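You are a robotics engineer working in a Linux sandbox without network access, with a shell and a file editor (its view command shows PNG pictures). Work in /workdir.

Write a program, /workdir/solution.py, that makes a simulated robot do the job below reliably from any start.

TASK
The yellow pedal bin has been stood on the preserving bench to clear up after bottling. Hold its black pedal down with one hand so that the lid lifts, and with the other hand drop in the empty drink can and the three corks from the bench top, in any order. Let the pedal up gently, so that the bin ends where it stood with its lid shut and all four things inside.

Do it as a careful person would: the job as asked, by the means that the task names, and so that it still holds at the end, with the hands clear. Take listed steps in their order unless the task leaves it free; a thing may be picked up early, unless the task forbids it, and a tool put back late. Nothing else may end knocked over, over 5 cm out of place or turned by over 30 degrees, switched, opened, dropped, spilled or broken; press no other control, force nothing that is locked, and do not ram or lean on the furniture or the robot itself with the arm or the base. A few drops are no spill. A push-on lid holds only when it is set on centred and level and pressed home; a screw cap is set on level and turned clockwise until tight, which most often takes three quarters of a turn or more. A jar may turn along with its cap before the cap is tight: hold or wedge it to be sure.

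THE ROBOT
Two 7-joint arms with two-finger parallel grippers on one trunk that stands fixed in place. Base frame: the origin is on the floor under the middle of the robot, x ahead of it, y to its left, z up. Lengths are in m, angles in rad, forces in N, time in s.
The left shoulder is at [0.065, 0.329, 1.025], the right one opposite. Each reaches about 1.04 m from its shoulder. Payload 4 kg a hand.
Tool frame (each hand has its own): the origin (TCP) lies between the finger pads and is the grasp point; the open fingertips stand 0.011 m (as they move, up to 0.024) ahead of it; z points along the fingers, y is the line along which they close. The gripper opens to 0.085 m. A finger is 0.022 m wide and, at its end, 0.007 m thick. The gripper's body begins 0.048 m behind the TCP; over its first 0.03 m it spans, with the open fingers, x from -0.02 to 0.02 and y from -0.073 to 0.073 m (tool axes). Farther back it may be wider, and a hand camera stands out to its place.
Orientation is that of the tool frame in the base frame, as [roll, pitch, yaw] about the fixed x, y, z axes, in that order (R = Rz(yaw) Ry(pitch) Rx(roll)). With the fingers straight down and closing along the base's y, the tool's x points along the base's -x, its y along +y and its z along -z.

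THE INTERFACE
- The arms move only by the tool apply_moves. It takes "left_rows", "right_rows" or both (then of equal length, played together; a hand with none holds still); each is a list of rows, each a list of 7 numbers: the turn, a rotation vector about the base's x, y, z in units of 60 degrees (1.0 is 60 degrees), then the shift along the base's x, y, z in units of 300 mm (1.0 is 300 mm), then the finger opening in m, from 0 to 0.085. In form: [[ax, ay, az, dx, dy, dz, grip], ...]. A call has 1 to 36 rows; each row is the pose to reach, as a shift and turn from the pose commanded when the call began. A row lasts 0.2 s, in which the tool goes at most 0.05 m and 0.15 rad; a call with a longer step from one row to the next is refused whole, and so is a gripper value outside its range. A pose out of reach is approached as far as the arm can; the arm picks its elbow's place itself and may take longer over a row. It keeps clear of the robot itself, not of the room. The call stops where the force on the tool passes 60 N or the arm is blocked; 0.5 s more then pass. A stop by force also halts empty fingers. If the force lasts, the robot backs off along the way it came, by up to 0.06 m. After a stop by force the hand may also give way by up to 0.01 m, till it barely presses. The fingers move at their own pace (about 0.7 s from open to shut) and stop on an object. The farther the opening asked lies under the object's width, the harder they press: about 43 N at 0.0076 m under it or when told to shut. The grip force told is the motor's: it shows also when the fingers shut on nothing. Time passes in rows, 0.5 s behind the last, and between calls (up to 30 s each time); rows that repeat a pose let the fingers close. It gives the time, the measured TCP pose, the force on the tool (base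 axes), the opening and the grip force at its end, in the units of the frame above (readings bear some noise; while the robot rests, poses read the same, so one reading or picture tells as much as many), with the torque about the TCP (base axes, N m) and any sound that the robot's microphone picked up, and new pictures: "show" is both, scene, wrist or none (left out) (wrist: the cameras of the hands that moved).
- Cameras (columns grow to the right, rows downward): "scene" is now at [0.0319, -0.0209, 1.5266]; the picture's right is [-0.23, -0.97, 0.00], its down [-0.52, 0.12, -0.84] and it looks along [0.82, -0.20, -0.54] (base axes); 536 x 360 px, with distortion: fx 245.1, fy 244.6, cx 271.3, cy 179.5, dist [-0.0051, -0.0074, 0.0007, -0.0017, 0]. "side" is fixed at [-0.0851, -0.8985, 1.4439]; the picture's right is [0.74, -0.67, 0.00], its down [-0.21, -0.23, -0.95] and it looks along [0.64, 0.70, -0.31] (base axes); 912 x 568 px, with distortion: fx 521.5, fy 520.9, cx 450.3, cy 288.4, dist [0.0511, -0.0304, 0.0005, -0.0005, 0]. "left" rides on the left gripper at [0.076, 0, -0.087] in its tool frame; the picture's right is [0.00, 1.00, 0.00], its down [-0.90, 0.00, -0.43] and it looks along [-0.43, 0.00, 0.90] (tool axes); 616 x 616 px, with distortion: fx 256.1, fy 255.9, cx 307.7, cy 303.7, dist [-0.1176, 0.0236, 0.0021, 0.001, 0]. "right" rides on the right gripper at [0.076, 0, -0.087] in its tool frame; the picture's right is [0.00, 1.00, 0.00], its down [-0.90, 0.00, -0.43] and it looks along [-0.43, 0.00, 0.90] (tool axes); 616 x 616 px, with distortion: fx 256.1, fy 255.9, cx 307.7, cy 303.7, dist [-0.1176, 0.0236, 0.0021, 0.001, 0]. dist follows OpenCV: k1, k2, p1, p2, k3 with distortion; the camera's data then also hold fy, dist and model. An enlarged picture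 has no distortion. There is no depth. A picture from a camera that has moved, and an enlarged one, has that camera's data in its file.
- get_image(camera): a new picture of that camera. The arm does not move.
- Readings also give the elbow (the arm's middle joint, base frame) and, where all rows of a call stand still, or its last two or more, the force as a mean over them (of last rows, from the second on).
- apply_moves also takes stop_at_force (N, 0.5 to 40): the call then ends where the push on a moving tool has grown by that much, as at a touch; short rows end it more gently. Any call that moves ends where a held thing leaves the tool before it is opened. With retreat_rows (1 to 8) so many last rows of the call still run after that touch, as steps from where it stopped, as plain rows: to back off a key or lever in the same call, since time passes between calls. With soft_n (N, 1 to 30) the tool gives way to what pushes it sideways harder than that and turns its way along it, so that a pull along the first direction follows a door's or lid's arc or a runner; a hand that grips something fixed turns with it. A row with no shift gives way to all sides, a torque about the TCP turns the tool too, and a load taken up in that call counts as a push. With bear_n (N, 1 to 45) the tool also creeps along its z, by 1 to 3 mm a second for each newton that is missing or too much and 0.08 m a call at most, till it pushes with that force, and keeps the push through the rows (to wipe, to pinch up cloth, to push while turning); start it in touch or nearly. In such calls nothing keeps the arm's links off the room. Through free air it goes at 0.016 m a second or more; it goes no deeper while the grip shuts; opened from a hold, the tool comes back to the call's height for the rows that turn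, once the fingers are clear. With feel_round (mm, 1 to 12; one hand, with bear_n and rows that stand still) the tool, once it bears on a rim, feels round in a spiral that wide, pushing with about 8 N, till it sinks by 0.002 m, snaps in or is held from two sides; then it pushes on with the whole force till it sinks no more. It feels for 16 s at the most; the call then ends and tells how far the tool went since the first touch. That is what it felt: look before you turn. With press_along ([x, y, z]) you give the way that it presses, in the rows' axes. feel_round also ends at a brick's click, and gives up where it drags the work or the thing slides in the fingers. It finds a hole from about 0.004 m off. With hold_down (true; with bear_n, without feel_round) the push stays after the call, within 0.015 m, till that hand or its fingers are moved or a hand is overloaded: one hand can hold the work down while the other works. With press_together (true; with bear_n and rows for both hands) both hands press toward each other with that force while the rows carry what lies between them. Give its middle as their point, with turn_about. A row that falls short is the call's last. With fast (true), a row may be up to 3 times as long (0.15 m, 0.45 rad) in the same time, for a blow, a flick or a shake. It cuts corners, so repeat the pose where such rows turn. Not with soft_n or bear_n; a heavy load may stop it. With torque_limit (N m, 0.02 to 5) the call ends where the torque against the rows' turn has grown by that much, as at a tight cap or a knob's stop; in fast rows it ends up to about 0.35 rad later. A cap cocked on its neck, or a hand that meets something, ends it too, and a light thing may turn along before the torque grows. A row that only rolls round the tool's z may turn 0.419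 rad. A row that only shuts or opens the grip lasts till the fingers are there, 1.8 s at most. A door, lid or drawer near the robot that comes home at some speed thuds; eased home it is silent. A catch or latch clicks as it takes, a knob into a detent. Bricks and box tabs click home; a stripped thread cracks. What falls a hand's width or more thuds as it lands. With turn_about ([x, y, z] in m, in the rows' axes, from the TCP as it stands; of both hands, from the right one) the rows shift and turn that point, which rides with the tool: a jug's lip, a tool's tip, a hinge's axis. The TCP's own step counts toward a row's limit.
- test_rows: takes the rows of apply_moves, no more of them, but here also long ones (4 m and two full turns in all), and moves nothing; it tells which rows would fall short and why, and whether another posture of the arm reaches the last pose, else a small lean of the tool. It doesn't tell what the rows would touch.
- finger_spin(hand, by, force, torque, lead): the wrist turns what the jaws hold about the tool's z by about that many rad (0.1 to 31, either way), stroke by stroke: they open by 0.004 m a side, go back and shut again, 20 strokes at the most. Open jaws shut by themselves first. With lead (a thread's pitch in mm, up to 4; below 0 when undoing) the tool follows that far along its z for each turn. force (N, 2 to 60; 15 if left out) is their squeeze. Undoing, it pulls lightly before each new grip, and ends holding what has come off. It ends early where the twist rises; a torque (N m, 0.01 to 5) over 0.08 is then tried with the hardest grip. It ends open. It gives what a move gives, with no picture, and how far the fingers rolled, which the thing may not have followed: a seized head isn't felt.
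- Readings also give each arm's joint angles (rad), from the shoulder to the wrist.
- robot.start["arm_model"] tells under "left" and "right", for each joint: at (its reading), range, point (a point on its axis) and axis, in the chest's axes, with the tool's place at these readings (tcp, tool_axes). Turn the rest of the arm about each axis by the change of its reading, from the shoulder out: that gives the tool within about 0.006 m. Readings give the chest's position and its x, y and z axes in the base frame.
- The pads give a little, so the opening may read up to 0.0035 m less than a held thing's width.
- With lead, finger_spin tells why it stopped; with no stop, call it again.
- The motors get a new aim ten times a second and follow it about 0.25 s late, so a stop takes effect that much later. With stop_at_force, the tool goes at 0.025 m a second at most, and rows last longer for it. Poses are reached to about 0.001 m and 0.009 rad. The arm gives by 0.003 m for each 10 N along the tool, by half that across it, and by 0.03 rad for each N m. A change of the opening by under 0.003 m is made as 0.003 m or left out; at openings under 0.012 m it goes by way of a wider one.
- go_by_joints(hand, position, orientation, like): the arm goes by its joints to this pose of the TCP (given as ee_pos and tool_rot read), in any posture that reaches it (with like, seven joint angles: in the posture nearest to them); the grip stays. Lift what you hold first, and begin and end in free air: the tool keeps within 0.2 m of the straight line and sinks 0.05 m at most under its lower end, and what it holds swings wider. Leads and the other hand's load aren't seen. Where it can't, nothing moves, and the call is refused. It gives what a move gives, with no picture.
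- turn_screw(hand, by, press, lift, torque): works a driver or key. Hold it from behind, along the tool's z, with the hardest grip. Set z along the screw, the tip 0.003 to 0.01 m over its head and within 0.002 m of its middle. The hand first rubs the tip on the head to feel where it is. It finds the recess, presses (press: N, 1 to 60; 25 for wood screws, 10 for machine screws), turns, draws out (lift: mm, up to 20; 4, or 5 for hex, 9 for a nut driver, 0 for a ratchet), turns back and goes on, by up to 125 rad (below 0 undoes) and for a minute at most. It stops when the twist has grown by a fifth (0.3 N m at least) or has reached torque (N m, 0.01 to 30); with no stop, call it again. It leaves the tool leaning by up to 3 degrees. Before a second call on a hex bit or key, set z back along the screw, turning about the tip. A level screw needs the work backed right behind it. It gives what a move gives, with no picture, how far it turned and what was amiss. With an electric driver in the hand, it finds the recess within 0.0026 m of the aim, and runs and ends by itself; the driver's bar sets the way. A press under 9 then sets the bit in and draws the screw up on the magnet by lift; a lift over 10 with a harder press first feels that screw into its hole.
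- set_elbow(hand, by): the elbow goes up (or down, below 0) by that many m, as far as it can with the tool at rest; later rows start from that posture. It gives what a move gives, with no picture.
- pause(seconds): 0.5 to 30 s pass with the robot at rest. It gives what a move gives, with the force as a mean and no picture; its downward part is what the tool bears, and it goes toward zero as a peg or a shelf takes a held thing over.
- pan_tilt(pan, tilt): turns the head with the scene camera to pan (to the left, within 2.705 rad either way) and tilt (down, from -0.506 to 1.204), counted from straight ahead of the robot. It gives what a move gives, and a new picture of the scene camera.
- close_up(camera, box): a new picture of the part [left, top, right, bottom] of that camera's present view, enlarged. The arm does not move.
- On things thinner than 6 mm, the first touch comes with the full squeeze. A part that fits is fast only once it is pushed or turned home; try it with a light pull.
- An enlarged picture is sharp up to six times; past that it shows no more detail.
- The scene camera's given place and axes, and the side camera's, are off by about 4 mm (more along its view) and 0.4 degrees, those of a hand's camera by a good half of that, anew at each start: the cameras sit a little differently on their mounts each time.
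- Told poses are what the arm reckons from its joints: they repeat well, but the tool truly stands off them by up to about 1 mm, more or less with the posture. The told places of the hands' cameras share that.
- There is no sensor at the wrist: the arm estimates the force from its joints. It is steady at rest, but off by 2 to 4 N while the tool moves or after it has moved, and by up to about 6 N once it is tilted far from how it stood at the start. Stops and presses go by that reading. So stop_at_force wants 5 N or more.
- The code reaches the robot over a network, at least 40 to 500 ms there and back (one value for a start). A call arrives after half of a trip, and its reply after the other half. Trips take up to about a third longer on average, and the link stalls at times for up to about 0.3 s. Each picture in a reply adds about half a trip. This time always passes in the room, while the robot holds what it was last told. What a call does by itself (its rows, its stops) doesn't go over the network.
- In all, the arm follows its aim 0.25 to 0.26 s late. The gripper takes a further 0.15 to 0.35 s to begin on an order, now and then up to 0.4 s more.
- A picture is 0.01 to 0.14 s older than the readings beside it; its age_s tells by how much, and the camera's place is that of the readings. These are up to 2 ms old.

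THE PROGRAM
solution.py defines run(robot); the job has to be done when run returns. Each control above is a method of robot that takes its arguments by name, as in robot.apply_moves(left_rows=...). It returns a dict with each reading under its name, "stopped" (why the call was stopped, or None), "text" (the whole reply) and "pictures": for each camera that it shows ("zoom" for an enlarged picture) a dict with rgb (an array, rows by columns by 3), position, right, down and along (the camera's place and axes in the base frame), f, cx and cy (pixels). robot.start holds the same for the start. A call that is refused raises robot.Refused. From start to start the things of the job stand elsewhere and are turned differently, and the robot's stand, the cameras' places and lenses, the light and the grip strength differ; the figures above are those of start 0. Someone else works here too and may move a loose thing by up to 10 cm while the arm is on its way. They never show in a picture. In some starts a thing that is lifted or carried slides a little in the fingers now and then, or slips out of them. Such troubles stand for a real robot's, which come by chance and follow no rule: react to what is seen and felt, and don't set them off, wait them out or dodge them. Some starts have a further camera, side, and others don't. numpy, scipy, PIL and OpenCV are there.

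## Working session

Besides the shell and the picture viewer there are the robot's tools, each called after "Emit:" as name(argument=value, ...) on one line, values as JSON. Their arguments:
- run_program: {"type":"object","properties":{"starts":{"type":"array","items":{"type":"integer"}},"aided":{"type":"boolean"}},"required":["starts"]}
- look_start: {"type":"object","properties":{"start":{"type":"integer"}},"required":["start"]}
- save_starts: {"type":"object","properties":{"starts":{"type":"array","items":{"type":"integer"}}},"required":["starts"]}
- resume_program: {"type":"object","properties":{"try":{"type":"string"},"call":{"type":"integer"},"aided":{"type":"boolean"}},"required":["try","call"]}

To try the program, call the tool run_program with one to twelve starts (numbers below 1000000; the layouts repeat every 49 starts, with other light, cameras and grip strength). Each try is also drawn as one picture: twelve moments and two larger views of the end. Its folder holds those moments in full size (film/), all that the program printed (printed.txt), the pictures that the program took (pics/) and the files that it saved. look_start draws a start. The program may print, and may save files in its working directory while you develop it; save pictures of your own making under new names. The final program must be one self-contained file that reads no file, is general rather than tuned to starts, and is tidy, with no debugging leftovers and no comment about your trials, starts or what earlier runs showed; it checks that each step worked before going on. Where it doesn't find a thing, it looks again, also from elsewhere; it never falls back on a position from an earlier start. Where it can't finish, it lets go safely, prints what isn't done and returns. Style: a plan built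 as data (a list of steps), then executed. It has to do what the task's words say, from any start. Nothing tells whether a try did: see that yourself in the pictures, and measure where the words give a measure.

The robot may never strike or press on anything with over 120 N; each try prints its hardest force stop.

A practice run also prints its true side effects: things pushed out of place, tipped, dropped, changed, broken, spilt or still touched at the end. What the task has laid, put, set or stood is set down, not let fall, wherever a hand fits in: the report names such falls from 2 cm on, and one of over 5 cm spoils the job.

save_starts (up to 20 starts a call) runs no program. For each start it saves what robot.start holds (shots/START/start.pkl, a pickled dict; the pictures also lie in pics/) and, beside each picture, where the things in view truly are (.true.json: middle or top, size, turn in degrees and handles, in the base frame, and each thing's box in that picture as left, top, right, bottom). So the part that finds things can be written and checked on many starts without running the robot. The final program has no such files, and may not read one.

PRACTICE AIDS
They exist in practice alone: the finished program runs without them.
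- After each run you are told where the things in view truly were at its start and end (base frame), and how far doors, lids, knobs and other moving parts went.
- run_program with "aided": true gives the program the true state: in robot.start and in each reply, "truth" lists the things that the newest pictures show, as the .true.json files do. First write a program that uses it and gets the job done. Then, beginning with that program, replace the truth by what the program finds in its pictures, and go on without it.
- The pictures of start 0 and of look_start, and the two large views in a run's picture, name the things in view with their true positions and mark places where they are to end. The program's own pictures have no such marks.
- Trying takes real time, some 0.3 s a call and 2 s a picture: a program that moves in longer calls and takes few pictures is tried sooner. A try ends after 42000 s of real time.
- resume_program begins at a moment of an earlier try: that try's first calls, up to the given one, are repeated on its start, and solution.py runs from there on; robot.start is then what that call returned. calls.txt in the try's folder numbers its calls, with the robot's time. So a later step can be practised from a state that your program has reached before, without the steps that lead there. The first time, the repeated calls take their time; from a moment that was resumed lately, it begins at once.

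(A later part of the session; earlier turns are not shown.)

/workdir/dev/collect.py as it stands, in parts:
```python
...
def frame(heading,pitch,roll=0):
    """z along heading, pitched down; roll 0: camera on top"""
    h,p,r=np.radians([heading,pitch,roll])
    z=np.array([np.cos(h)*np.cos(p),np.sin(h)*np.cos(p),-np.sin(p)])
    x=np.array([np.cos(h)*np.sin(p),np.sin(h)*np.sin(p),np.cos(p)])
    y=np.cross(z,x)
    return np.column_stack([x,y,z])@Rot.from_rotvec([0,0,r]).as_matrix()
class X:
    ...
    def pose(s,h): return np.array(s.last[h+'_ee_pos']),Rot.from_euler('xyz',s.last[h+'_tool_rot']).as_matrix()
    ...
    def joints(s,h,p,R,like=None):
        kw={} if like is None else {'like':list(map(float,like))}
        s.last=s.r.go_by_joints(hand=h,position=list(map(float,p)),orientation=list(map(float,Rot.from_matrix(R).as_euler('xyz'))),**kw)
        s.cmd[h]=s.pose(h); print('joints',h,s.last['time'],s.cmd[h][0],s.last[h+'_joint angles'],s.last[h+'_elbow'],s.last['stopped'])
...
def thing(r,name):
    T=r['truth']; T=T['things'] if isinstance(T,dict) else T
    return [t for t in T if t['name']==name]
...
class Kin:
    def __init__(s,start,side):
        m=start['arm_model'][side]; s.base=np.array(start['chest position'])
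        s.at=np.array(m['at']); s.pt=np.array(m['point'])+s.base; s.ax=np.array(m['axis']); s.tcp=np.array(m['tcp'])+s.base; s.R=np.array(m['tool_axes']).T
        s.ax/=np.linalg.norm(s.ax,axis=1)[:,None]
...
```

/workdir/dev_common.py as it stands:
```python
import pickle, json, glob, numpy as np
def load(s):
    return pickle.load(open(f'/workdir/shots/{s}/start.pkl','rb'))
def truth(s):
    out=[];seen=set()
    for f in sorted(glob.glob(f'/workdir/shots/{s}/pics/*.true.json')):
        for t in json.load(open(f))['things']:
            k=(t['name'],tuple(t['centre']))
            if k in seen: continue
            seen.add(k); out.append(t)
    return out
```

View /workdir/view/a.png

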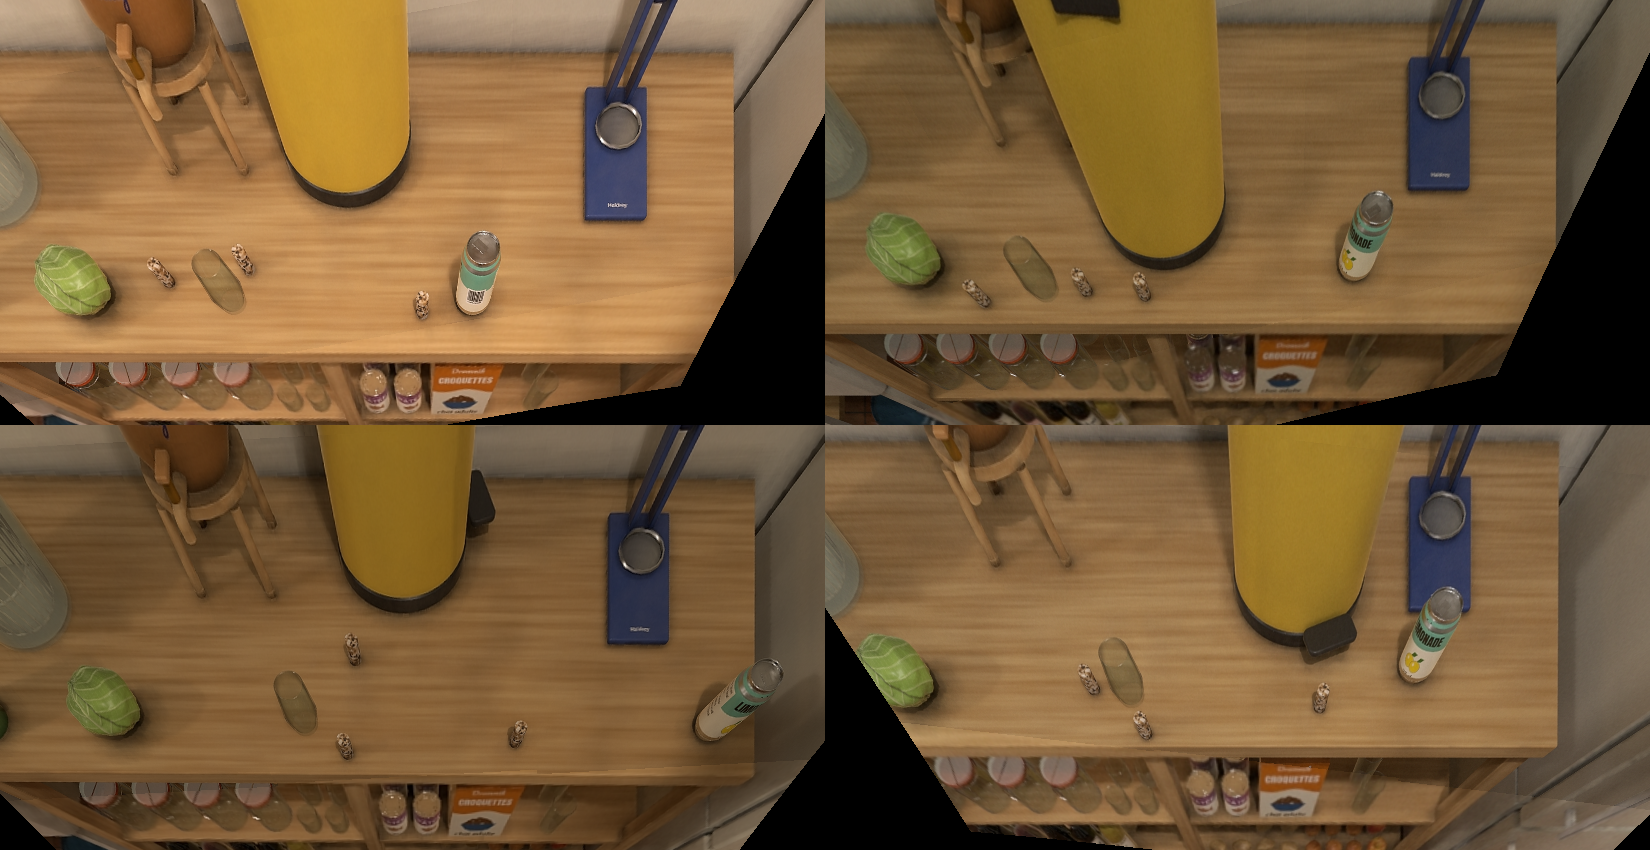

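```bash
cd /workdir; mkdir -p src; cat > src/p1_base.py <<'E'
"""Hold the pedal of the yellow bin down and drop in the drink can and the three corks.

The head camera surveys the bench. A plan is then built as a list of steps and executed:
things that the dropping hand cannot get at are passed over to its side, the bin is turned
on the spot if its pedal cannot be reached, one hand holds the pedal while the other drops
the things in, the pedal is eased up, and the bin is turned back.

A pose is [x, y, z, heading, pitch, roll] in m and degrees: the fingers point along the
heading, pitched down, and at roll 0 the hand camera is on top.
"""
import itertools
from dataclasses import dataclass, field, replace

import cv2
import numpy as np
from scipy.ndimage import map_coordinates
from scipy.optimize import least_squares, minimize
from scipy.spatial.transform import Rotation

SIDES = ("left", "right")
OTHER = {"left": "right", "right": "left"}
OUTWARD = {"left": 1.0, "right": -1.0}
UP = np.array([0.0, 0.0, 1.0])

BENCH_Z = 0.86
SHELF_Z, SHELF_DEPTH = 1.48, 0.23
WANTED = {"can": 1, "cork": 3}
SIZES = {"can": (0.033, 0.115), "cork": (0.012, 0.042)}  # radius, length

# Round things are outlined as (height over the bench, radius).
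BIN_YELLOW = ((0.024, 0.119), (0.345, 0.119), (0.354, 0.124), (0.366, 0.114), (0.378, 0.075), (0.383, 0.01))
CROCK_POT = ((0.125, 0.06), (0.17, 0.083), (0.25, 0.083), (0.32, 0.053))
BIN_RADIUS, BIN_MOUTH, BIN_RIM_Z, BIN_TOP_Z = 0.125, 0.11, 1.208, 1.245

# The bin's black parts: span toward the pedal, half width, span in z.
BIN_PARTS = {"pedal": ((0.124, 0.173), 0.044, (0.894, 0.904)),
             "tab": ((0.122, 0.142), 0.038, (1.208, 1.214)),
             "hinge": ((-0.132, -0.12), 0.033, (1.178, 1.222))}
PEDAL_SPOT, PEDAL_Z, PEDAL_TRAVEL = 0.152, 0.904, 0.028
LID_OPEN = 68.0


class Trouble(Exception):
    """A step did not work out."""


# ---------------------------------------------------------------- geometry

def unit(v):
    return v / np.maximum(np.linalg.norm(v, axis=-1, keepdims=True), 1e-9)


def dot(a, b):
    return (a * b).sum(-1)


def wrap(degrees):
    return (degrees + 180.0) % 360.0 - 180.0


def level(degrees):
    """The horizontal unit vector with this heading."""
    a = np.radians(degrees)
    return np.stack([np.cos(a), np.sin(a), np.zeros_like(a)], -1)


def heading_of(v):
    return np.degrees(np.arctan2(v[..., 1], v[..., 0]))


def at_height(xy, z):
    return np.array([xy[0], xy[1], z])


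def apart(a, b):
    """Horizontal distance."""
    return np.linalg.norm(a[..., :2] - b[..., :2], axis=-1)


def grid(*axes):
    return np.array(list(itertools.product(*axes)), float)


def frames(poses):
    """Tool axes, as matrix columns, of poses or of their last three numbers."""
    poses = np.asarray(poses, float)
    ahead = level(poses[..., -3])
    pitch, roll = np.radians(poses[..., -2, None]), np.radians(poses[..., -1, None])
    z = ahead * np.cos(pitch) - UP * np.sin(pitch)
    top = ahead * np.sin(pitch) + UP * np.cos(pitch)
    x = top * np.cos(roll) + np.cross(z, top) * np.sin(roll)
    return np.stack([x, np.cross(z, x), z], -1)


def aimed(points, angles, lead=(0.0, 0.0, 0.0)):
    """Poses with these angles that put the tool point `lead` at `points`."""
    places = points - frames(angles) @ np.asarray(lead, float)
    return np.concatenate([places, np.broadcast_to(angles, places.shape)], -1)


def shifted(poses, by):
    moved = np.array(poses, float)
    moved[..., :3] += by
    return moved


def backed(poses, distance):
    return shifted(poses, -distance * frames(poses)[..., 2])


def between(a, b, count):
    """`count` poses from a to b, on an axis before the last."""
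    share = np.linspace(0.0, 1.0, count)[:, None]
    return a[..., None, :] * (1 - share) + b[..., None, :] * share


def rings(foot, outline, axis=UP, count=32):
    """Points on a body of revolution."""
    first = unit(np.cross(axis, [0.3, 0.2, 0.9]))
    angle = np.linspace(0, 2 * np.pi, count, endpoint=False)[:, None]
    circle = np.cos(angle) * first + np.sin(angle) * np.cross(axis, first)
    return np.concatenate([foot + height * axis + radius * circle for height, radius in outline])


# ---------------------------------------------------------------- the room

@dataclass
class Cylinder:
    centre: np.ndarray
    radius: float
    half: float
    axis: np.ndarray = field(default_factory=UP.copy)

    def distance(self, points):
        offset = points - self.centre
        along = offset @ self.axis
        out = np.sqrt(np.maximum(dot(offset, offset) - along ** 2, 0)) - self.radius
        over = np.abs(along) - self.half
        return np.minimum(np.maximum(out, over), 0) + np.hypot(np.maximum(out, 0), np.maximum(over, 0))

    def corners(self):
        return rings(self.centre, ((-self.half, self.radius), (self.half, self.radius)), self.axis)


def post(xy, radius, top, bottom=BENCH_Z):
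    return Cylinder(at_height(xy, (top + bottom) / 2), radius, (top - bottom) / 2)


class Box:
    """An upright box with spans along a heading, to the left of it and in z."""

    def __init__(self, origin, heading, *spans):
        self.axes = np.array([level(heading), level(heading + 90.0), UP])
        spans = np.array(spans, float)
        self.centre = at_height(origin, 0.0) + spans.mean(1) @ self.axes
        self.half = np.ptp(spans, axis=1) / 2

    def distance(self, points):
        out = np.abs((points - self.centre) @ self.axes.T) - self.half
        return np.minimum(out.max(-1), 0) + np.linalg.norm(np.maximum(out, 0), axis=-1)

    def corners(self):
        return self.centre + (grid((-1, 1), (-1, 1), (-1, 1)) * self.half) @ self.axes


@dataclass
class Bench:
    heading: float  # toward the wall
    front: float
    wall: float
    end: float      # its right end, counted to the left

    def local(self, points):
        return points @ level(self.heading), points @ level(self.heading + 90.0)

    def point(self, depth, along):
        depth, along = np.asarray(depth)[..., None], np.asarray(along)[..., None]
        return depth * level(self.heading) + along * level(self.heading + 90.0) + BENCH_Z * UP

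    def inset(self, points):
        """How far points lie inside the edges of the top."""
        depth, along = self.local(points)
        return np.minimum(np.minimum(depth - self.front, self.wall - depth), along - self.end)

    def solids(self):
        """The bench, the wall, the shelf with its brackets, and the cabinet past the end."""
        spans = [((self.front - 0.02, 3), (-3, 3), (0, BENCH_Z)),
                 ((self.wall, 3), (-3, 3), (0, 3)),
                 ((self.wall - SHELF_DEPTH, 3), (-3, 3), (SHELF_Z, 3)),
                 ((self.front - 0.08, 3), (-3, self.end - 0.03), (0, 3)),
                 ((self.front - 0.14, 3), (-3, self.end - 0.07), (0, 3))]
        return [Box((0, 0), self.heading, *s) for s in spans]


@dataclass
class Bin:
    xy: np.ndarray
    yaw: float = 0.0  # where its pedal points
    is_open: bool = False

    def part(self, name):
        out, half, heights = BIN_PARTS[name]
        return Box(self.xy, self.yaw, out, (-half, half), heights)

    def pedal_spot(self):
        return at_height(self.xy, PEDAL_Z) + PEDAL_SPOT * level(self.yaw)

    def body(self):
        return post(self.xy, BIN_RADIUS, BIN_RIM_Z if self.is_open else BIN_TOP_Z)

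    def raised_lid(self):
        ahead, angle = level(self.yaw), np.radians(LID_OPEN)
        along = ahead * np.cos(angle) + UP * np.sin(angle)
        normal = UP * np.cos(angle) - ahead * np.sin(angle)
        hinge = at_height(self.xy, BIN_RIM_Z) - BIN_RADIUS * ahead
        return [Cylinder(hinge + BIN_RADIUS * along + 0.015 * normal, BIN_RADIUS + 0.003, 0.022, normal),
                Cylinder(hinge + 0.245 * along + 0.004 * normal, 0.04, 0.008, normal)]

    def solids(self):
        lid = self.raised_lid() if self.is_open else [self.part("tab")]
        return [self.body(), self.part("pedal"), self.part("hinge")] + lid


@dataclass(eq=False)
class Thing:
    kind: str
    xy: np.ndarray
    lying: float = None  # the heading of its axis, if it does not stand

    def solid(self):
        radius, length = SIZES[self.kind]
        if self.lying is None:
            return post(self.xy, radius, BENCH_Z + length)
        return Cylinder(at_height(self.xy, BENCH_Z + radius), radius, length / 2, level(self.lying))

    def balls(self):
        """Spheres (x, y, z, radius) that fill it."""
        solid = self.solid()
        steps = np.linspace(-1, 1, 3)[:, None] * (solid.half - 0.6 * solid.radius)
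        return np.c_[solid.centre + steps * solid.axis, np.full(3, 1.15 * solid.radius)]


@dataclass
class Room:
    bin: Bin = None
    bench: Bench = None
    fixtures: list = field(default_factory=list)  # solids of the tall things by the wall
    clutter: list = field(default_factory=list)   # solids of other things on the bench
    things: list = field(default_factory=list)    # the can and the corks

    def surroundings(self, without=()):
        """All solids but the bin's."""
        furniture = self.bench.solids() if self.bench else []
        loose = [thing.solid() for thing in self.things if thing not in without]
        return furniture + self.fixtures + self.clutter + loose

    def solids(self, without=()):
        return self.surroundings(without) + self.bin.solids()


def gap_to(solids, balls):
    """The least gap between each set of spheres [..., n, 4] and the solids."""
    least = np.full(balls.shape[:-2], 1.0)
    points, radii = balls[..., :3].astype(np.float32), balls[..., 3]
    for solid in solids:
        least = np.minimum(least, (solid.distance(points) - radii).min(-1))
    return least
E
cat > src/p2_arm.py <<'E'


# ---------------------------------------------------------------- the arms

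FULL_OPEN = 0.085


def finger_reach(opening):
    """How far the fingertips stand ahead of the TCP."""
    return np.sqrt(0.0575 ** 2 - (opening / 2 - 0.0057) ** 2) - 0.033


def finger_balls(opening):
    """Spheres in the tool frame that fill the two finger pads."""
    y, tip = opening / 2 + 0.0035, finger_reach(opening)
    return grid((-0.005, 0.005), (-y, y), (tip - 0.006, tip - 0.022), (0.007,))


def hand_balls(opening):
    """Spheres in the tool frame that fill the hand behind the pads, with its cameras."""
    w, tip, share = opening / 2, finger_reach(opening), opening / FULL_OPEN
    joint = np.array([w + 0.024, tip - 0.051])
    knuckle = np.array([0.055 + 0.007 * share, -0.064 - 0.023 * share])
    paired = [(0, w + 0.011, tip - 0.036, 0.014), (0, *joint, 0.015), (0, *(joint + knuckle) / 2, 0.017),
              (0, *knuckle, 0.019), (0, w / 2 + 0.011, -0.056, 0.02), (0, 0.026, -0.078, 0.026),
              (0.06, 0.026, -0.16, 0.028)]
    single = [(0, 0, -0.105, 0.043), (0, 0, -0.14, 0.046), (0, 0, -0.185, 0.049), (0, 0, -0.23, 0.052),
              (0.081, 0, -0.098, 0.031), (0.055, 0, -0.125, 0.024)]
    return np.concatenate([paired, np.array(paired) * [1, -1, 1, 1], single])


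def gripper_balls(opening):
    return np.concatenate([finger_balls(opening), hand_balls(opening)])


def placed(balls, places, axes):
    """Spheres of the tool frame in the base frame."""
    centres = places[..., None, :] + balls[:, :3] @ np.swapaxes(axes, -1, -2)
    return np.concatenate([centres, np.broadcast_to(balls[:, 3:], centres.shape[:-1] + (1,))], -1)


def link_balls(shoulder, elbow, wrist):
    """Spheres that fill the upper arm, the forearm and the wrist joint."""
    stations = [(shoulder, elbow, share, 0.065) for share in (0.25, 0.5, 0.75)]
    stations += [(elbow, wrist, *s) for s in ((0, 0.08), (0.25, 0.065), (0.5, 0.055), (0.75, 0.062), (1, 0.072))]
    centres = np.stack([a + share * (b - a) for a, b, share, _ in stations], -2)
    radii = np.array([[s[3]] for s in stations])
    return np.concatenate([centres, np.broadcast_to(radii, centres.shape[:-1] + (1,))], -1)


class Arm:
    """The kinematics of one arm, which is worked with its elbow up."""

    def __init__(self, start, side):
        model, chest = start["arm_model"][side], np.array(start["chest position"])
        self.zero = np.array(model["at"])
        self.points = np.array(model["point"]) + chest
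        self.joint_axes = unit(np.array(model["axis"]))
        self.tcp = np.array(model["tcp"]) + chest
        self.tool_axes = np.array(model["tool_axes"]).T
        self.shoulder = at_height(self.points[0], self.points[1, 2])
        self.upper, self.fore, self.tool = np.linalg.norm(
            np.diff([*self.points[[1, 3, 5]], self.tcp], axis=0), axis=1)

    def forward(self, joints):
        """The TCP, the tool's axes and the joints' places at these joint angles."""
        turn, shift, places = np.eye(3), np.zeros(3), []
        turns = Rotation.from_rotvec(self.joint_axes * (joints - self.zero)[:, None]).as_matrix()
        for point, own in zip(self.points, turns):
            places.append(turn @ point + shift)
            shift, turn = turn @ (point - own @ point) + shift, turn @ own
        return turn @ self.tcp + shift, turn @ self.tool_axes, places

    def posture(self, pose):
        """Joint angles for a pose, with the elbow up and the joints near their middles."""
        axes = frames(pose)

        def misfit(joints):
            tcp, tool, _ = self.forward(joints)
            return np.r_[tcp - pose[:3], 0.3 * Rotation.from_matrix(tool @ axes.T).as_rotvec(), 0.1 * joints[2]]

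        swing = np.radians(heading_of(pose[:3] - self.tool * axes[:, 2] - self.shoulder))
        return least_squares(misfit, [swing * self.joint_axes[0, 2], 0.3, 0, 1.6, 0, 0.8, 0]).x

    def balls_at(self, joints, opening):
        tcp, axes, places = self.forward(np.asarray(joints))
        return np.concatenate([link_balls(self.shoulder, places[3], places[5]),
                               placed(gripper_balls(opening), tcp, axes)])

    def bearing(self, point):
        return float(heading_of(point[:2] - self.shoulder[:2]))

    def limb(self, poses):
        """The links' spheres at these poses, and how much reach and joint range is to spare."""
        axes = frames(poses)
        tool = axes[..., 2]
        wrist = poses[..., :3] - self.tool * tool
        span = np.linalg.norm(wrist - self.shoulder, axis=-1)
        line = unit(wrist - self.shoulder)
        side = unit(np.cross(UP, line))
        along = (self.upper ** 2 - self.fore ** 2 + span ** 2) / (2 * span)
        rise = np.sqrt(np.maximum(self.upper ** 2 - along ** 2, 0))
        elbow = self.shoulder + along[..., None] * line + rise[..., None] * np.cross(line, side)
        forearm = unit(wrist - elbow)
        ahead, aside, under = dot(tool, forearm), dot(tool, side), dot(tool, np.cross(side, forearm))
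        carried = side - (aside / np.maximum(1 + ahead, 0.1))[..., None] * (forearm + tool)
        twist = np.arctan2(dot(carried, axes[..., 0]), -dot(carried, axes[..., 1]))
        last_joint = twist - np.arctan2(aside, np.maximum(under, 0) + 0.05)
        spare = np.min([self.upper + self.fore - 0.012 - span, span - 0.28, apart(wrist, self.shoulder) - 0.14,
                        0.1 * (ahead + 0.33), 0.15 * (under + 0.15), 0.05 * (2.7 - np.abs(last_joint))], 0)
        return link_balls(self.shoulder, elbow, wrist), spare
E
cat > src/p3_see.py <<'E'


# ---------------------------------------------------------------- pictures

def blur(image, sigma):
    return cv2.GaussianBlur(image, (0, 0), sigma)


def disc(radius):
    size = 2 * int(round(radius)) + 1
    return cv2.getStructuringElement(cv2.MORPH_ELLIPSE, (size, size))


def ramp(values, low, high):
    """0 at `low`, 1 at `high`."""
    return np.clip((values - low) / (high - low), 0, 1)


def patches(mask, least):
    """The connected patches of a mask with at least so many pixels, largest first."""
    _, labels, stats, _ = cv2.connectedComponentsWithStats(mask.astype(np.uint8))
    order = 1 + np.argsort(-stats[1:, cv2.CC_STAT_AREA])
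    return [labels == i for i in order if stats[i, cv2.CC_STAT_AREA] >= least]


def lens_of(picture):
    return np.array([[picture["f"], 0, picture["cx"]],
                     [0, picture.get("fy", picture["f"]), picture["cy"]], [0, 0, 1.0]])


def undistorted(picture):
    rgb = np.ascontiguousarray(picture["rgb"], np.uint8)
    return cv2.undistort(rgb, lens_of(picture), np.array(picture["dist"], float)) if "dist" in picture else rgb


class View:
    """An undistorted picture with its camera.

    `light`, `red` and `yellow` are log G, log R/G and log G/B, less those of the bench's wood,
    which takes out exposure and colour cast. `seen` is false where the robot is in the way.
    """

    def __init__(self, picture, robot_balls, on_hand=False):
        self.rgb, self.lens = undistorted(picture), lens_of(picture)
        self.origin = np.array(picture["position"], float)
        self.axes = Rotation.from_matrix([picture["right"], picture["down"], picture["along"]]).as_matrix()
        self.on_hand = on_hand
        self.height, self.width = self.rgb.shape[:2]
        coarse = self.rays(self.pixels(4))
        self.seen = self.unblocked(coarse, robot_balls) & self.rgb.any(-1)
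        if on_hand:
            self.seen[int(self.lens[1, 2] + 0.06 * self.lens[1, 1]):] = False
        r, g, b = np.moveaxis(np.log(self.rgb.astype(np.float32) + 4), -1, 0)
        tones = np.dstack([blur(g, 0.6), blur(r - g, 1.2), blur(g - b, 1.2)])
        wood = self.wood_tone(tones[::4, ::4][self.seen[::4, ::4] & (coarse[..., 2] < -0.25)])
        self.light, self.red, self.yellow = np.moveaxis(tones - wood, -1, 0)

    @staticmethod
    def wood_tone(tones):
        wood = np.array([4.8, 0.28, 0.49], np.float32)
        for spread in ((0.9, 0.16, 0.2), (0.6, 0.08, 0.12), (0.5, 0.05, 0.08)):
            like = tones[(np.abs(tones - wood) < spread).all(1)]
            if len(like) > 50:
                wood = np.median(like, 0)
        return wood

    def unblocked(self, rays, balls):
        blocked = np.zeros(rays.shape[:2], bool)
        for *centre, radius in balls:
            offset = centre - self.origin
            reach = np.linalg.norm(offset)
            if reach > radius + 0.02:
                blocked |= rays @ offset > np.sqrt(reach ** 2 - (radius + 0.012) ** 2)
        return cv2.resize(np.uint8(~blocked), (self.width, self.height), interpolation=cv2.INTER_NEAREST) > 0

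    def pixels(self, step=1):
        return np.dstack(np.meshgrid(np.arange(0, self.width, step), np.arange(0, self.height, step)))

    def rays(self, uv):
        flat = (uv - self.lens[:2, 2]) / np.diag(self.lens)[:2]
        return unit(np.concatenate([flat, np.ones_like(flat[..., :1])], -1) @ self.axes)

    def project(self, points):
        local = (points - self.origin) @ self.axes.T
        return local[..., :2] / np.maximum(local[..., 2:], 0.02) * np.diag(self.lens)[:2] + self.lens[:2, 2]

    def on_plane(self, uv, z):
        rays = self.rays(uv)
        return self.origin + rays * (z - self.origin[2]) / np.minimum(rays[..., 2:], -1e-3)

    def scale(self, point):
        """Pixels per metre at a point."""
        return self.lens[0, 0] / max((point - self.origin) @ self.axes[2], 0.05)

    def sample(self, image, points):
        """Values of an image at a two-dimensional array of points; 0 outside the picture."""
        uv = self.project(points).astype(np.float32)
        return cv2.remap(image.astype(np.float32), uv, None, cv2.INTER_LINEAR)

    def hull(self, points):
        return cv2.convexHull(self.project(points).astype(np.float32))[:, 0]

    def covered(self, solids, margin=0.0):
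        """The pixels that solids cover."""
        mask = np.zeros((self.height, self.width), np.uint8)
        for solid in solids:
            outline = np.int32(np.round(self.hull(solid.corners())))
            cv2.fillConvexPoly(mask, outline, 1)
            if margin:
                cv2.polylines(mask, [outline], True, 1, int(2 * margin * self.scale(solid.centre)) + 1)
        return mask > 0

    def bin_yellow(self):
        return ramp(self.yellow, 0.1, 0.34) * (self.red > -0.16) * (self.red < 0.12)

    def black(self):
        return ramp(self.light, -0.35, -0.75) * ramp(self.yellow, -0.03, -0.15) * (self.yellow > -0.75)

    def blue(self):
        return (self.yellow < -0.75) & (self.red < -0.35)

    def teal(self):
        return (self.red < -0.45) & (self.yellow < -0.1) & (self.yellow > -0.6) & (self.light > -0.8)

    def unlike_wood(self):
        return ramp(np.hypot(self.red / 0.09, self.yellow / 0.15), 0.6, 1.4)


class Evidence:
    """Per-pixel votes for (+1) and against (-1) something, to be summed within outlines."""

    def __init__(self, view, belief, valid=True):
        self.view = view
        votes = (2 * belief.astype(np.float32) - 1) * (view.seen & valid)
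        self.sums = np.pad(np.cumsum(votes, 1, np.float32), ((1, 1), (1, 0)))

    def within(self, points):
        """The votes within the outline of a convex body, as an area in square metres."""
        corners = self.view.hull(points).astype(float)
        scale = self.view.scale(points.mean(0))
        edges = np.roll(corners, -1, 0) - corners
        pieces = np.clip(np.abs(edges[:, 1]), 1, 400).astype(int)
        share = np.concatenate([(np.arange(n) + 0.5) / n for n in pieces])
        edge = np.repeat(np.arange(len(edges)), pieces)
        u, v = (corners[edge] + share[:, None] * edges[edge]).T
        sums = map_coordinates(self.sums, [v + 1, u + 0.5], order=1, mode="nearest")
        return float(sums @ (edges[edge, 1] / pieces[edge])) / scale ** 2


def best_fit(score, guess, steps):
    """The parameters near a guess with the highest score, and that score."""
    guess, steps = np.asarray(guess, float), np.asarray(steps, float)
    simplex = np.vstack([np.zeros(len(guess)), np.eye(len(guess))])
    found = minimize(lambda x: -score(guess + x * steps), simplex[0], method="Nelder-Mead",
                     options={"initial_simplex": simplex, "xatol": 0.02, "fatol": 1.0})
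    return guess + found.x * steps, -found.fun


def fit_round(evidence, outline, xy):
    """The place of an upright body of revolution, and the votes for it."""
    def score(place):
        points = rings(at_height(place, BENCH_Z), outline)
        return sum(e.within(points) * (2.0 if e.view.on_hand else 1.0) for e in evidence)

    return best_fit(score, xy, (0.02, 0.02))


def spot_round(view, belief, outline):
    """Rough places of upright bodies of one colour."""
    middle = BENCH_Z + (outline[0][0] + outline[-1][0]) / 2
    mask = cv2.morphologyEx(np.uint8((belief > 0.5) & view.seen), cv2.MORPH_OPEN, disc(2))
    places = [view.on_plane(np.argwhere(p).mean(0)[::-1], middle)[:2] for p in patches(mask, 100)[:6]]
    return [xy for xy in places if np.linalg.norm(xy) < 1.6]


def find_bin(views, guess=None):
    """The shut bin's place and the way its pedal points, or None."""
    evidence = [Evidence(view, view.bin_yellow()) for view in views]
    starts = [guess.xy] if guess else spot_round(views[0], views[0].bin_yellow(), BIN_YELLOW)
    xy, votes = max((fit_round(evidence, BIN_YELLOW, xy) for xy in starts), key=lambda f: f[1], default=(None, 0))
    if votes < 0.02:
        return None
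    yaws = np.arange(-180.0, 180.0, 2.0)
    scores = np.zeros(len(yaws))
    for view in views:
        black = view.black()
        near = Evidence(view, black)
        far = Evidence(view, black, ~view.covered([post(xy, BIN_RADIUS - 0.003, BIN_TOP_Z - 0.02)]))
        for i, yaw in enumerate(yaws):
            for name in BIN_PARTS:
                part = Bin(xy, yaw).part(name)
                facing = unit(part.centre[:2] - xy) @ (view.origin[:2] - xy) > BIN_RADIUS
                scores[i] += (near if facing else far).within(part.corners())
    top = np.maximum(scores - 0.85 * scores.max(), 0) * (np.abs(wrap(yaws - yaws[scores.argmax()])) < 20)
    return Bin(xy, float(heading_of(top @ level(yaws)))) if scores.max() > 0 else None


def mouth_shows(view, bin_):
    """Whether the bin's dark inside shows where the shut lid would be, or None if hidden."""
    mouth = Cylinder(at_height(bin_.xy, BIN_RIM_Z), 0.8 * BIN_MOUTH, 0.001)
    pixels = view.covered([mouth]) & view.seen
    return bool(view.bin_yellow()[pixels].mean() < 0.6) if pixels.sum() > 50 else None


def find_bench(view, bin_):
    """The bench's direction and edges, from the wood around the bin; or None."""
    step = 0.005
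    offsets = np.arange(-1.0, 1.0, step)
    wood = (view.unlike_wood() < 0.5) & view.seen

    def plan(image, heading):
        bench = Bench(heading, 0, 0, 0)
        depth, along = bench.local(at_height(bin_.xy, 0))
        depths, alongs = depth + offsets[60:300], along + offsets
        return view.sample(image, bench.point(depths[:, None], alongs[None, :])), depths, alongs

    def straightness(heading):
        return (np.diff(plan(wood, heading)[0].sum(1), axis=0).clip(None, 0) ** 2).sum()

    heading = max(heading_of(bin_.xy) + np.arange(-45.0, 45.0, 1.5), key=straightness)
    heading = float(max(heading + np.arange(-1.5, 1.6, 0.25), key=straightness))
    share, depths, alongs = plan(wood, heading)
    rows = share.sum(1)
    middle = int(np.argmin(np.abs(offsets[60:300])))
    back = middle + int(np.argmax(rows[middle:-4] - rows[middle + 4:])) + 2
    columns = share[back - 80:back - 10].mean(0) > 0.25
    if rows[back - 10] < 60 or not columns.any():
        return None
    light = plan(view.light, heading)[0]
    shown = (plan(view.seen, heading)[0] > 0.99) & columns
    falls = [np.mean((light[i + 2] - light[i] > 0.15)[shown[i] & shown[i + 2]].tolist() or [0])
             for i in range(back - 85)]
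    edges = np.nonzero(np.array(falls) > 0.5 * max(falls))[0]
    return Bench(heading, depths[edges[-1] + 1], depths[back], alongs[np.argmax(columns)])


def find_fixtures(view, bench):
    """Solids for the clay crock on its stand and for the blue can crusher."""
    solids, toward_robot = [], -level(bench.heading)[:2]
    clay = ramp(view.red, 0.06, 0.16) * (view.yellow > -0.25)
    evidence = [Evidence(view, clay, view.bin_yellow() < 0.5)]
    fits = [fit_round(evidence, CROCK_POT, xy) for xy in spot_round(view, clay, CROCK_POT)
            if bench.inset(at_height(xy, 0)) > 0]
    xy, votes = max(fits, key=lambda fit: fit[1], default=(None, 0))
    if votes > 0.008:
        solids += [post(xy, 0.108, BENCH_Z + 0.04), post(xy, 0.097, BENCH_Z + 0.13), post(xy, 0.085, BENCH_Z + 0.275),
                   post(xy, 0.068, BENCH_Z + 0.323),
                   post(xy + 0.105 * toward_robot, 0.032, BENCH_Z + 0.2, BENCH_Z + 0.12)]
    for patch in patches(cv2.morphologyEx(np.uint8(view.blue() & view.seen), cv2.MORPH_OPEN, disc(1)), 60):
        points = view.on_plane(np.argwhere(patch)[:, ::-1], BENCH_Z + 0.01)
        depth, along = bench.local(points[bench.inset(points) > 0.08])
        if len(depth) / view.scale(points.mean(0)) ** 2 > 0.003:
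            near, middle = np.percentile(depth, 1), np.percentile(along, (2, 98)).mean()
            origin = bench.point(near, middle)
            solids += [Box(origin, bench.heading, *spans) for spans in (
                ((0, 0.26), (-0.063, 0.063), (BENCH_Z, BENCH_Z + 0.025)),
                ((0.13, 0.26), (-0.035, 0.035), (BENCH_Z, BENCH_Z + 0.27)),
                ((0.19, 0.26), (-0.018, 0.018), (BENCH_Z, BENCH_Z + 0.47)))]
            break
    return solids
E
cat > dev/data.py <<'E'
import pickle,sys,glob,re,importlib.util,time
sys.path.insert(0,'/workdir')
import numpy as np, cv2
np.set_printoptions(precision=3,suppress=True,linewidth=200)
import types
S=types.ModuleType('S'); sys.modules['S']=S
exec(compile(''.join(open(f).read() for f in sorted(glob.glob('/workdir/src/p*.py'))),'all.py','exec'),S.__dict__)
from dev_common import load,truth
def balls(start,rd,skip=None):
    out=[]
    for h in S.SIDES:
        b=S.Arm(start,h).balls_at(rd[h+'_joint angles'],rd[h+'_finger_gap'])
        out.append(b[:0] if h==skip else b)
    return np.concatenate(out)
def sets():
    for f in sorted(glob.glob('/workdir/runs/009_start22/saved.pkl')+glob.glob('/workdir/runs/010_*/saved.pkl'),key=lambda f:int(re.findall(r'start(\d+)',f)[0])):
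        s=int(re.findall(r'start(\d+)',f)[0]); D=pickle.load(open(f,'rb'))
        yield s,D,{'arm_model':D['model'],'chest position':[0,0,1.025]}
def view(D,st,k):
    h=k[1:] if k[1:] in S.SIDES else None
    return S.View(D[k][0],balls(st,D[k][2],h),on_hand=bool(h))
def tbin(T):
    b=[t for t in T if t['name']=='yellow recycling bin'][0]; return S.Bin(np.array(b['centre'][:2]),S.wrap(b['yaw']-90))
E
cat > dev/t_start.py <<'E'
from data import *
for s in range(52):
    d=load(s); T=truth(s); t0=time.time()
    v=S.View(d['pictures']['scene'],balls(d,d)); b=S.find_bin([v]); tb=tbin(T)
    if b is None: print(s,'NO BIN'); continue
    be=S.find_bench(v,b); fx=S.find_fixtures(v,be) if be else []
    let=[np.array(t['centre']) for t in T if t['name']=='lettuce']; off=let[0]-[.55,.6,0] if let else np.full(3,np.nan)
    print(s,(b.xy-tb.xy)*1000//1,round(S.wrap(b.yaw-tb.yaw)),'bench',be and (round(be.heading,1),np.array([be.front-off[0],be.wall-off[0],be.end-off[1]])),[(f.centre-off)[:2] for f in fx if (isinstance(f,S.Cylinder) and f.radius>.1) or (isinstance(f,S.Box) and f.half[2]<.02)],round(time.time()-t0,1))
E
cd dev; python3 t_start.py | sed 's/array//g; s/  */ /g'
```

```text
0 [7. 2.] 0 bench (0.3, ([ 0.452, 1.052, -0.672])) [([0.896, 0.382]), ([ 0.866, -0.417])] 0.5
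1 NO BIN
2 NO BIN
3 NO BIN
4 [6. 2.] 2 bench (0.1, ([ 0.447, 1.042, -0.658])) [] 0.4
5 [ 18. -11.] 0 bench (-0.2, ([ 0.459, 1.064, -0.647])) [([0.897, 0.391]), ([ 0.877, -0.43 ])] 0.4
6 [4. 3.] 2 bench (0.4, ([ 0.454, 1.049, -0.662])) [([ 0.861, -0.418])] 0.4
7 NO BIN
8 [15. 3.] 2 bench (-0.7, ([ 0.454, 1.054, -0.64 ])) [([0.907, 0.388]), ([ 0.859, -0.414])] 0.4
9 NO BIN
10 NO BIN
11 NO BIN
12 NO BIN
13 NO BIN
14 NO BIN
15 [12. -3.] 0 bench (-0.4, ([ 0.454, 1.054, -0.66 ])) [([ 0.883, -0.428])] 0.5
16 [4. 1.] 1 bench (-0.3, ([ 0.448, 1.043, -0.655])) [([0.893, 0.386]), ([ 0.85 , -0.414])] 0.4
17 NO BIN
18 NO BIN
19 [18. 3.] -1 bench (-0.2, ([ 0.464, 1.074, -0.656])) [([0.918, 0.393])] 0.4
20 [6. 4.] 2 bench (-0.2, ([ 0.456, 1.036, -0.639])) [([ 0.877, -0.409])] 0.4
21 NO BIN
22 [1. 6.] -48 bench (44.9, ([nan, nan, nan])) [([nan, nan]), ([nan, nan])] 0.4
23 NO BIN
24 [21. 4.] 1 bench (-0.1, ([ 0.464, 1.064, -0.653])) [([ 0.884, -0.416])] 0.5
25 NO BIN
26 [0. 2.] -1 bench (0.3, ([ 0.451, 1.031, -0.653])) [([ 0.852, -0.41 ])] 0.4
27 NO BIN
28 [7. 4.] 0 bench (-0.7, ([ 0.455, 1.045, -0.625])) [([ 0.853, -0.412])] 0.4
29 [6. 9.] 3 bench (-0.1, ([ 0.445, 1.035, -0.645])) [([ 0.851, -0.407])] 0.4
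30 [26. -4.] -2 bench (-0.0, ([ 0.461, 1.066, -0.665])) [([0.907, 0.384]), ([ 0.867, -0.415])] 0.4
31 NO BIN
32 [ 4. -2.] -3 bench (0.3, ([ 0.452, 1.042, -0.664])) [([ 0.855, -0.418])] 0.4
33 NO BIN
34 NO BIN
35 [19. 0.] 1 bench (-0.3, ([ 0.46 , 1.06 , -0.648])) [([ 0.888, -0.419])] 0.5
36 NO BIN
37 NO BIN
38 NO BIN
39 NO BIN
40 [14. 3.] -2 bench (0.2, ([ 0.443, 1.043, -0.604])) [([0.894, 0.394]), ([ 0.867, -0.417])] 0.4
41 NO BIN
42 NO BIN
43 NO BIN
44 [12. -3.] 0 bench (-0.6, ([ 0.458, 1.053, -0.651])) [] 0.5
45 [-3. -1.] 0 bench (-0.3, ([nan, nan, nan])) [([nan, nan])] 0.4
46 NO BIN
47 NO BIN
48 [21. 6.] -1 bench (-0.9, ([ 0.465, 1.06 , -0.636])) [([ 0.865, -0.413])] 0.4
49 [ 2. -1.] 1 bench (-0.1, ([ 0.452, 1.037, -0.649])) [([ 0.854, -0.412])] 0.4
50 NO BIN
51 NO BIN
```

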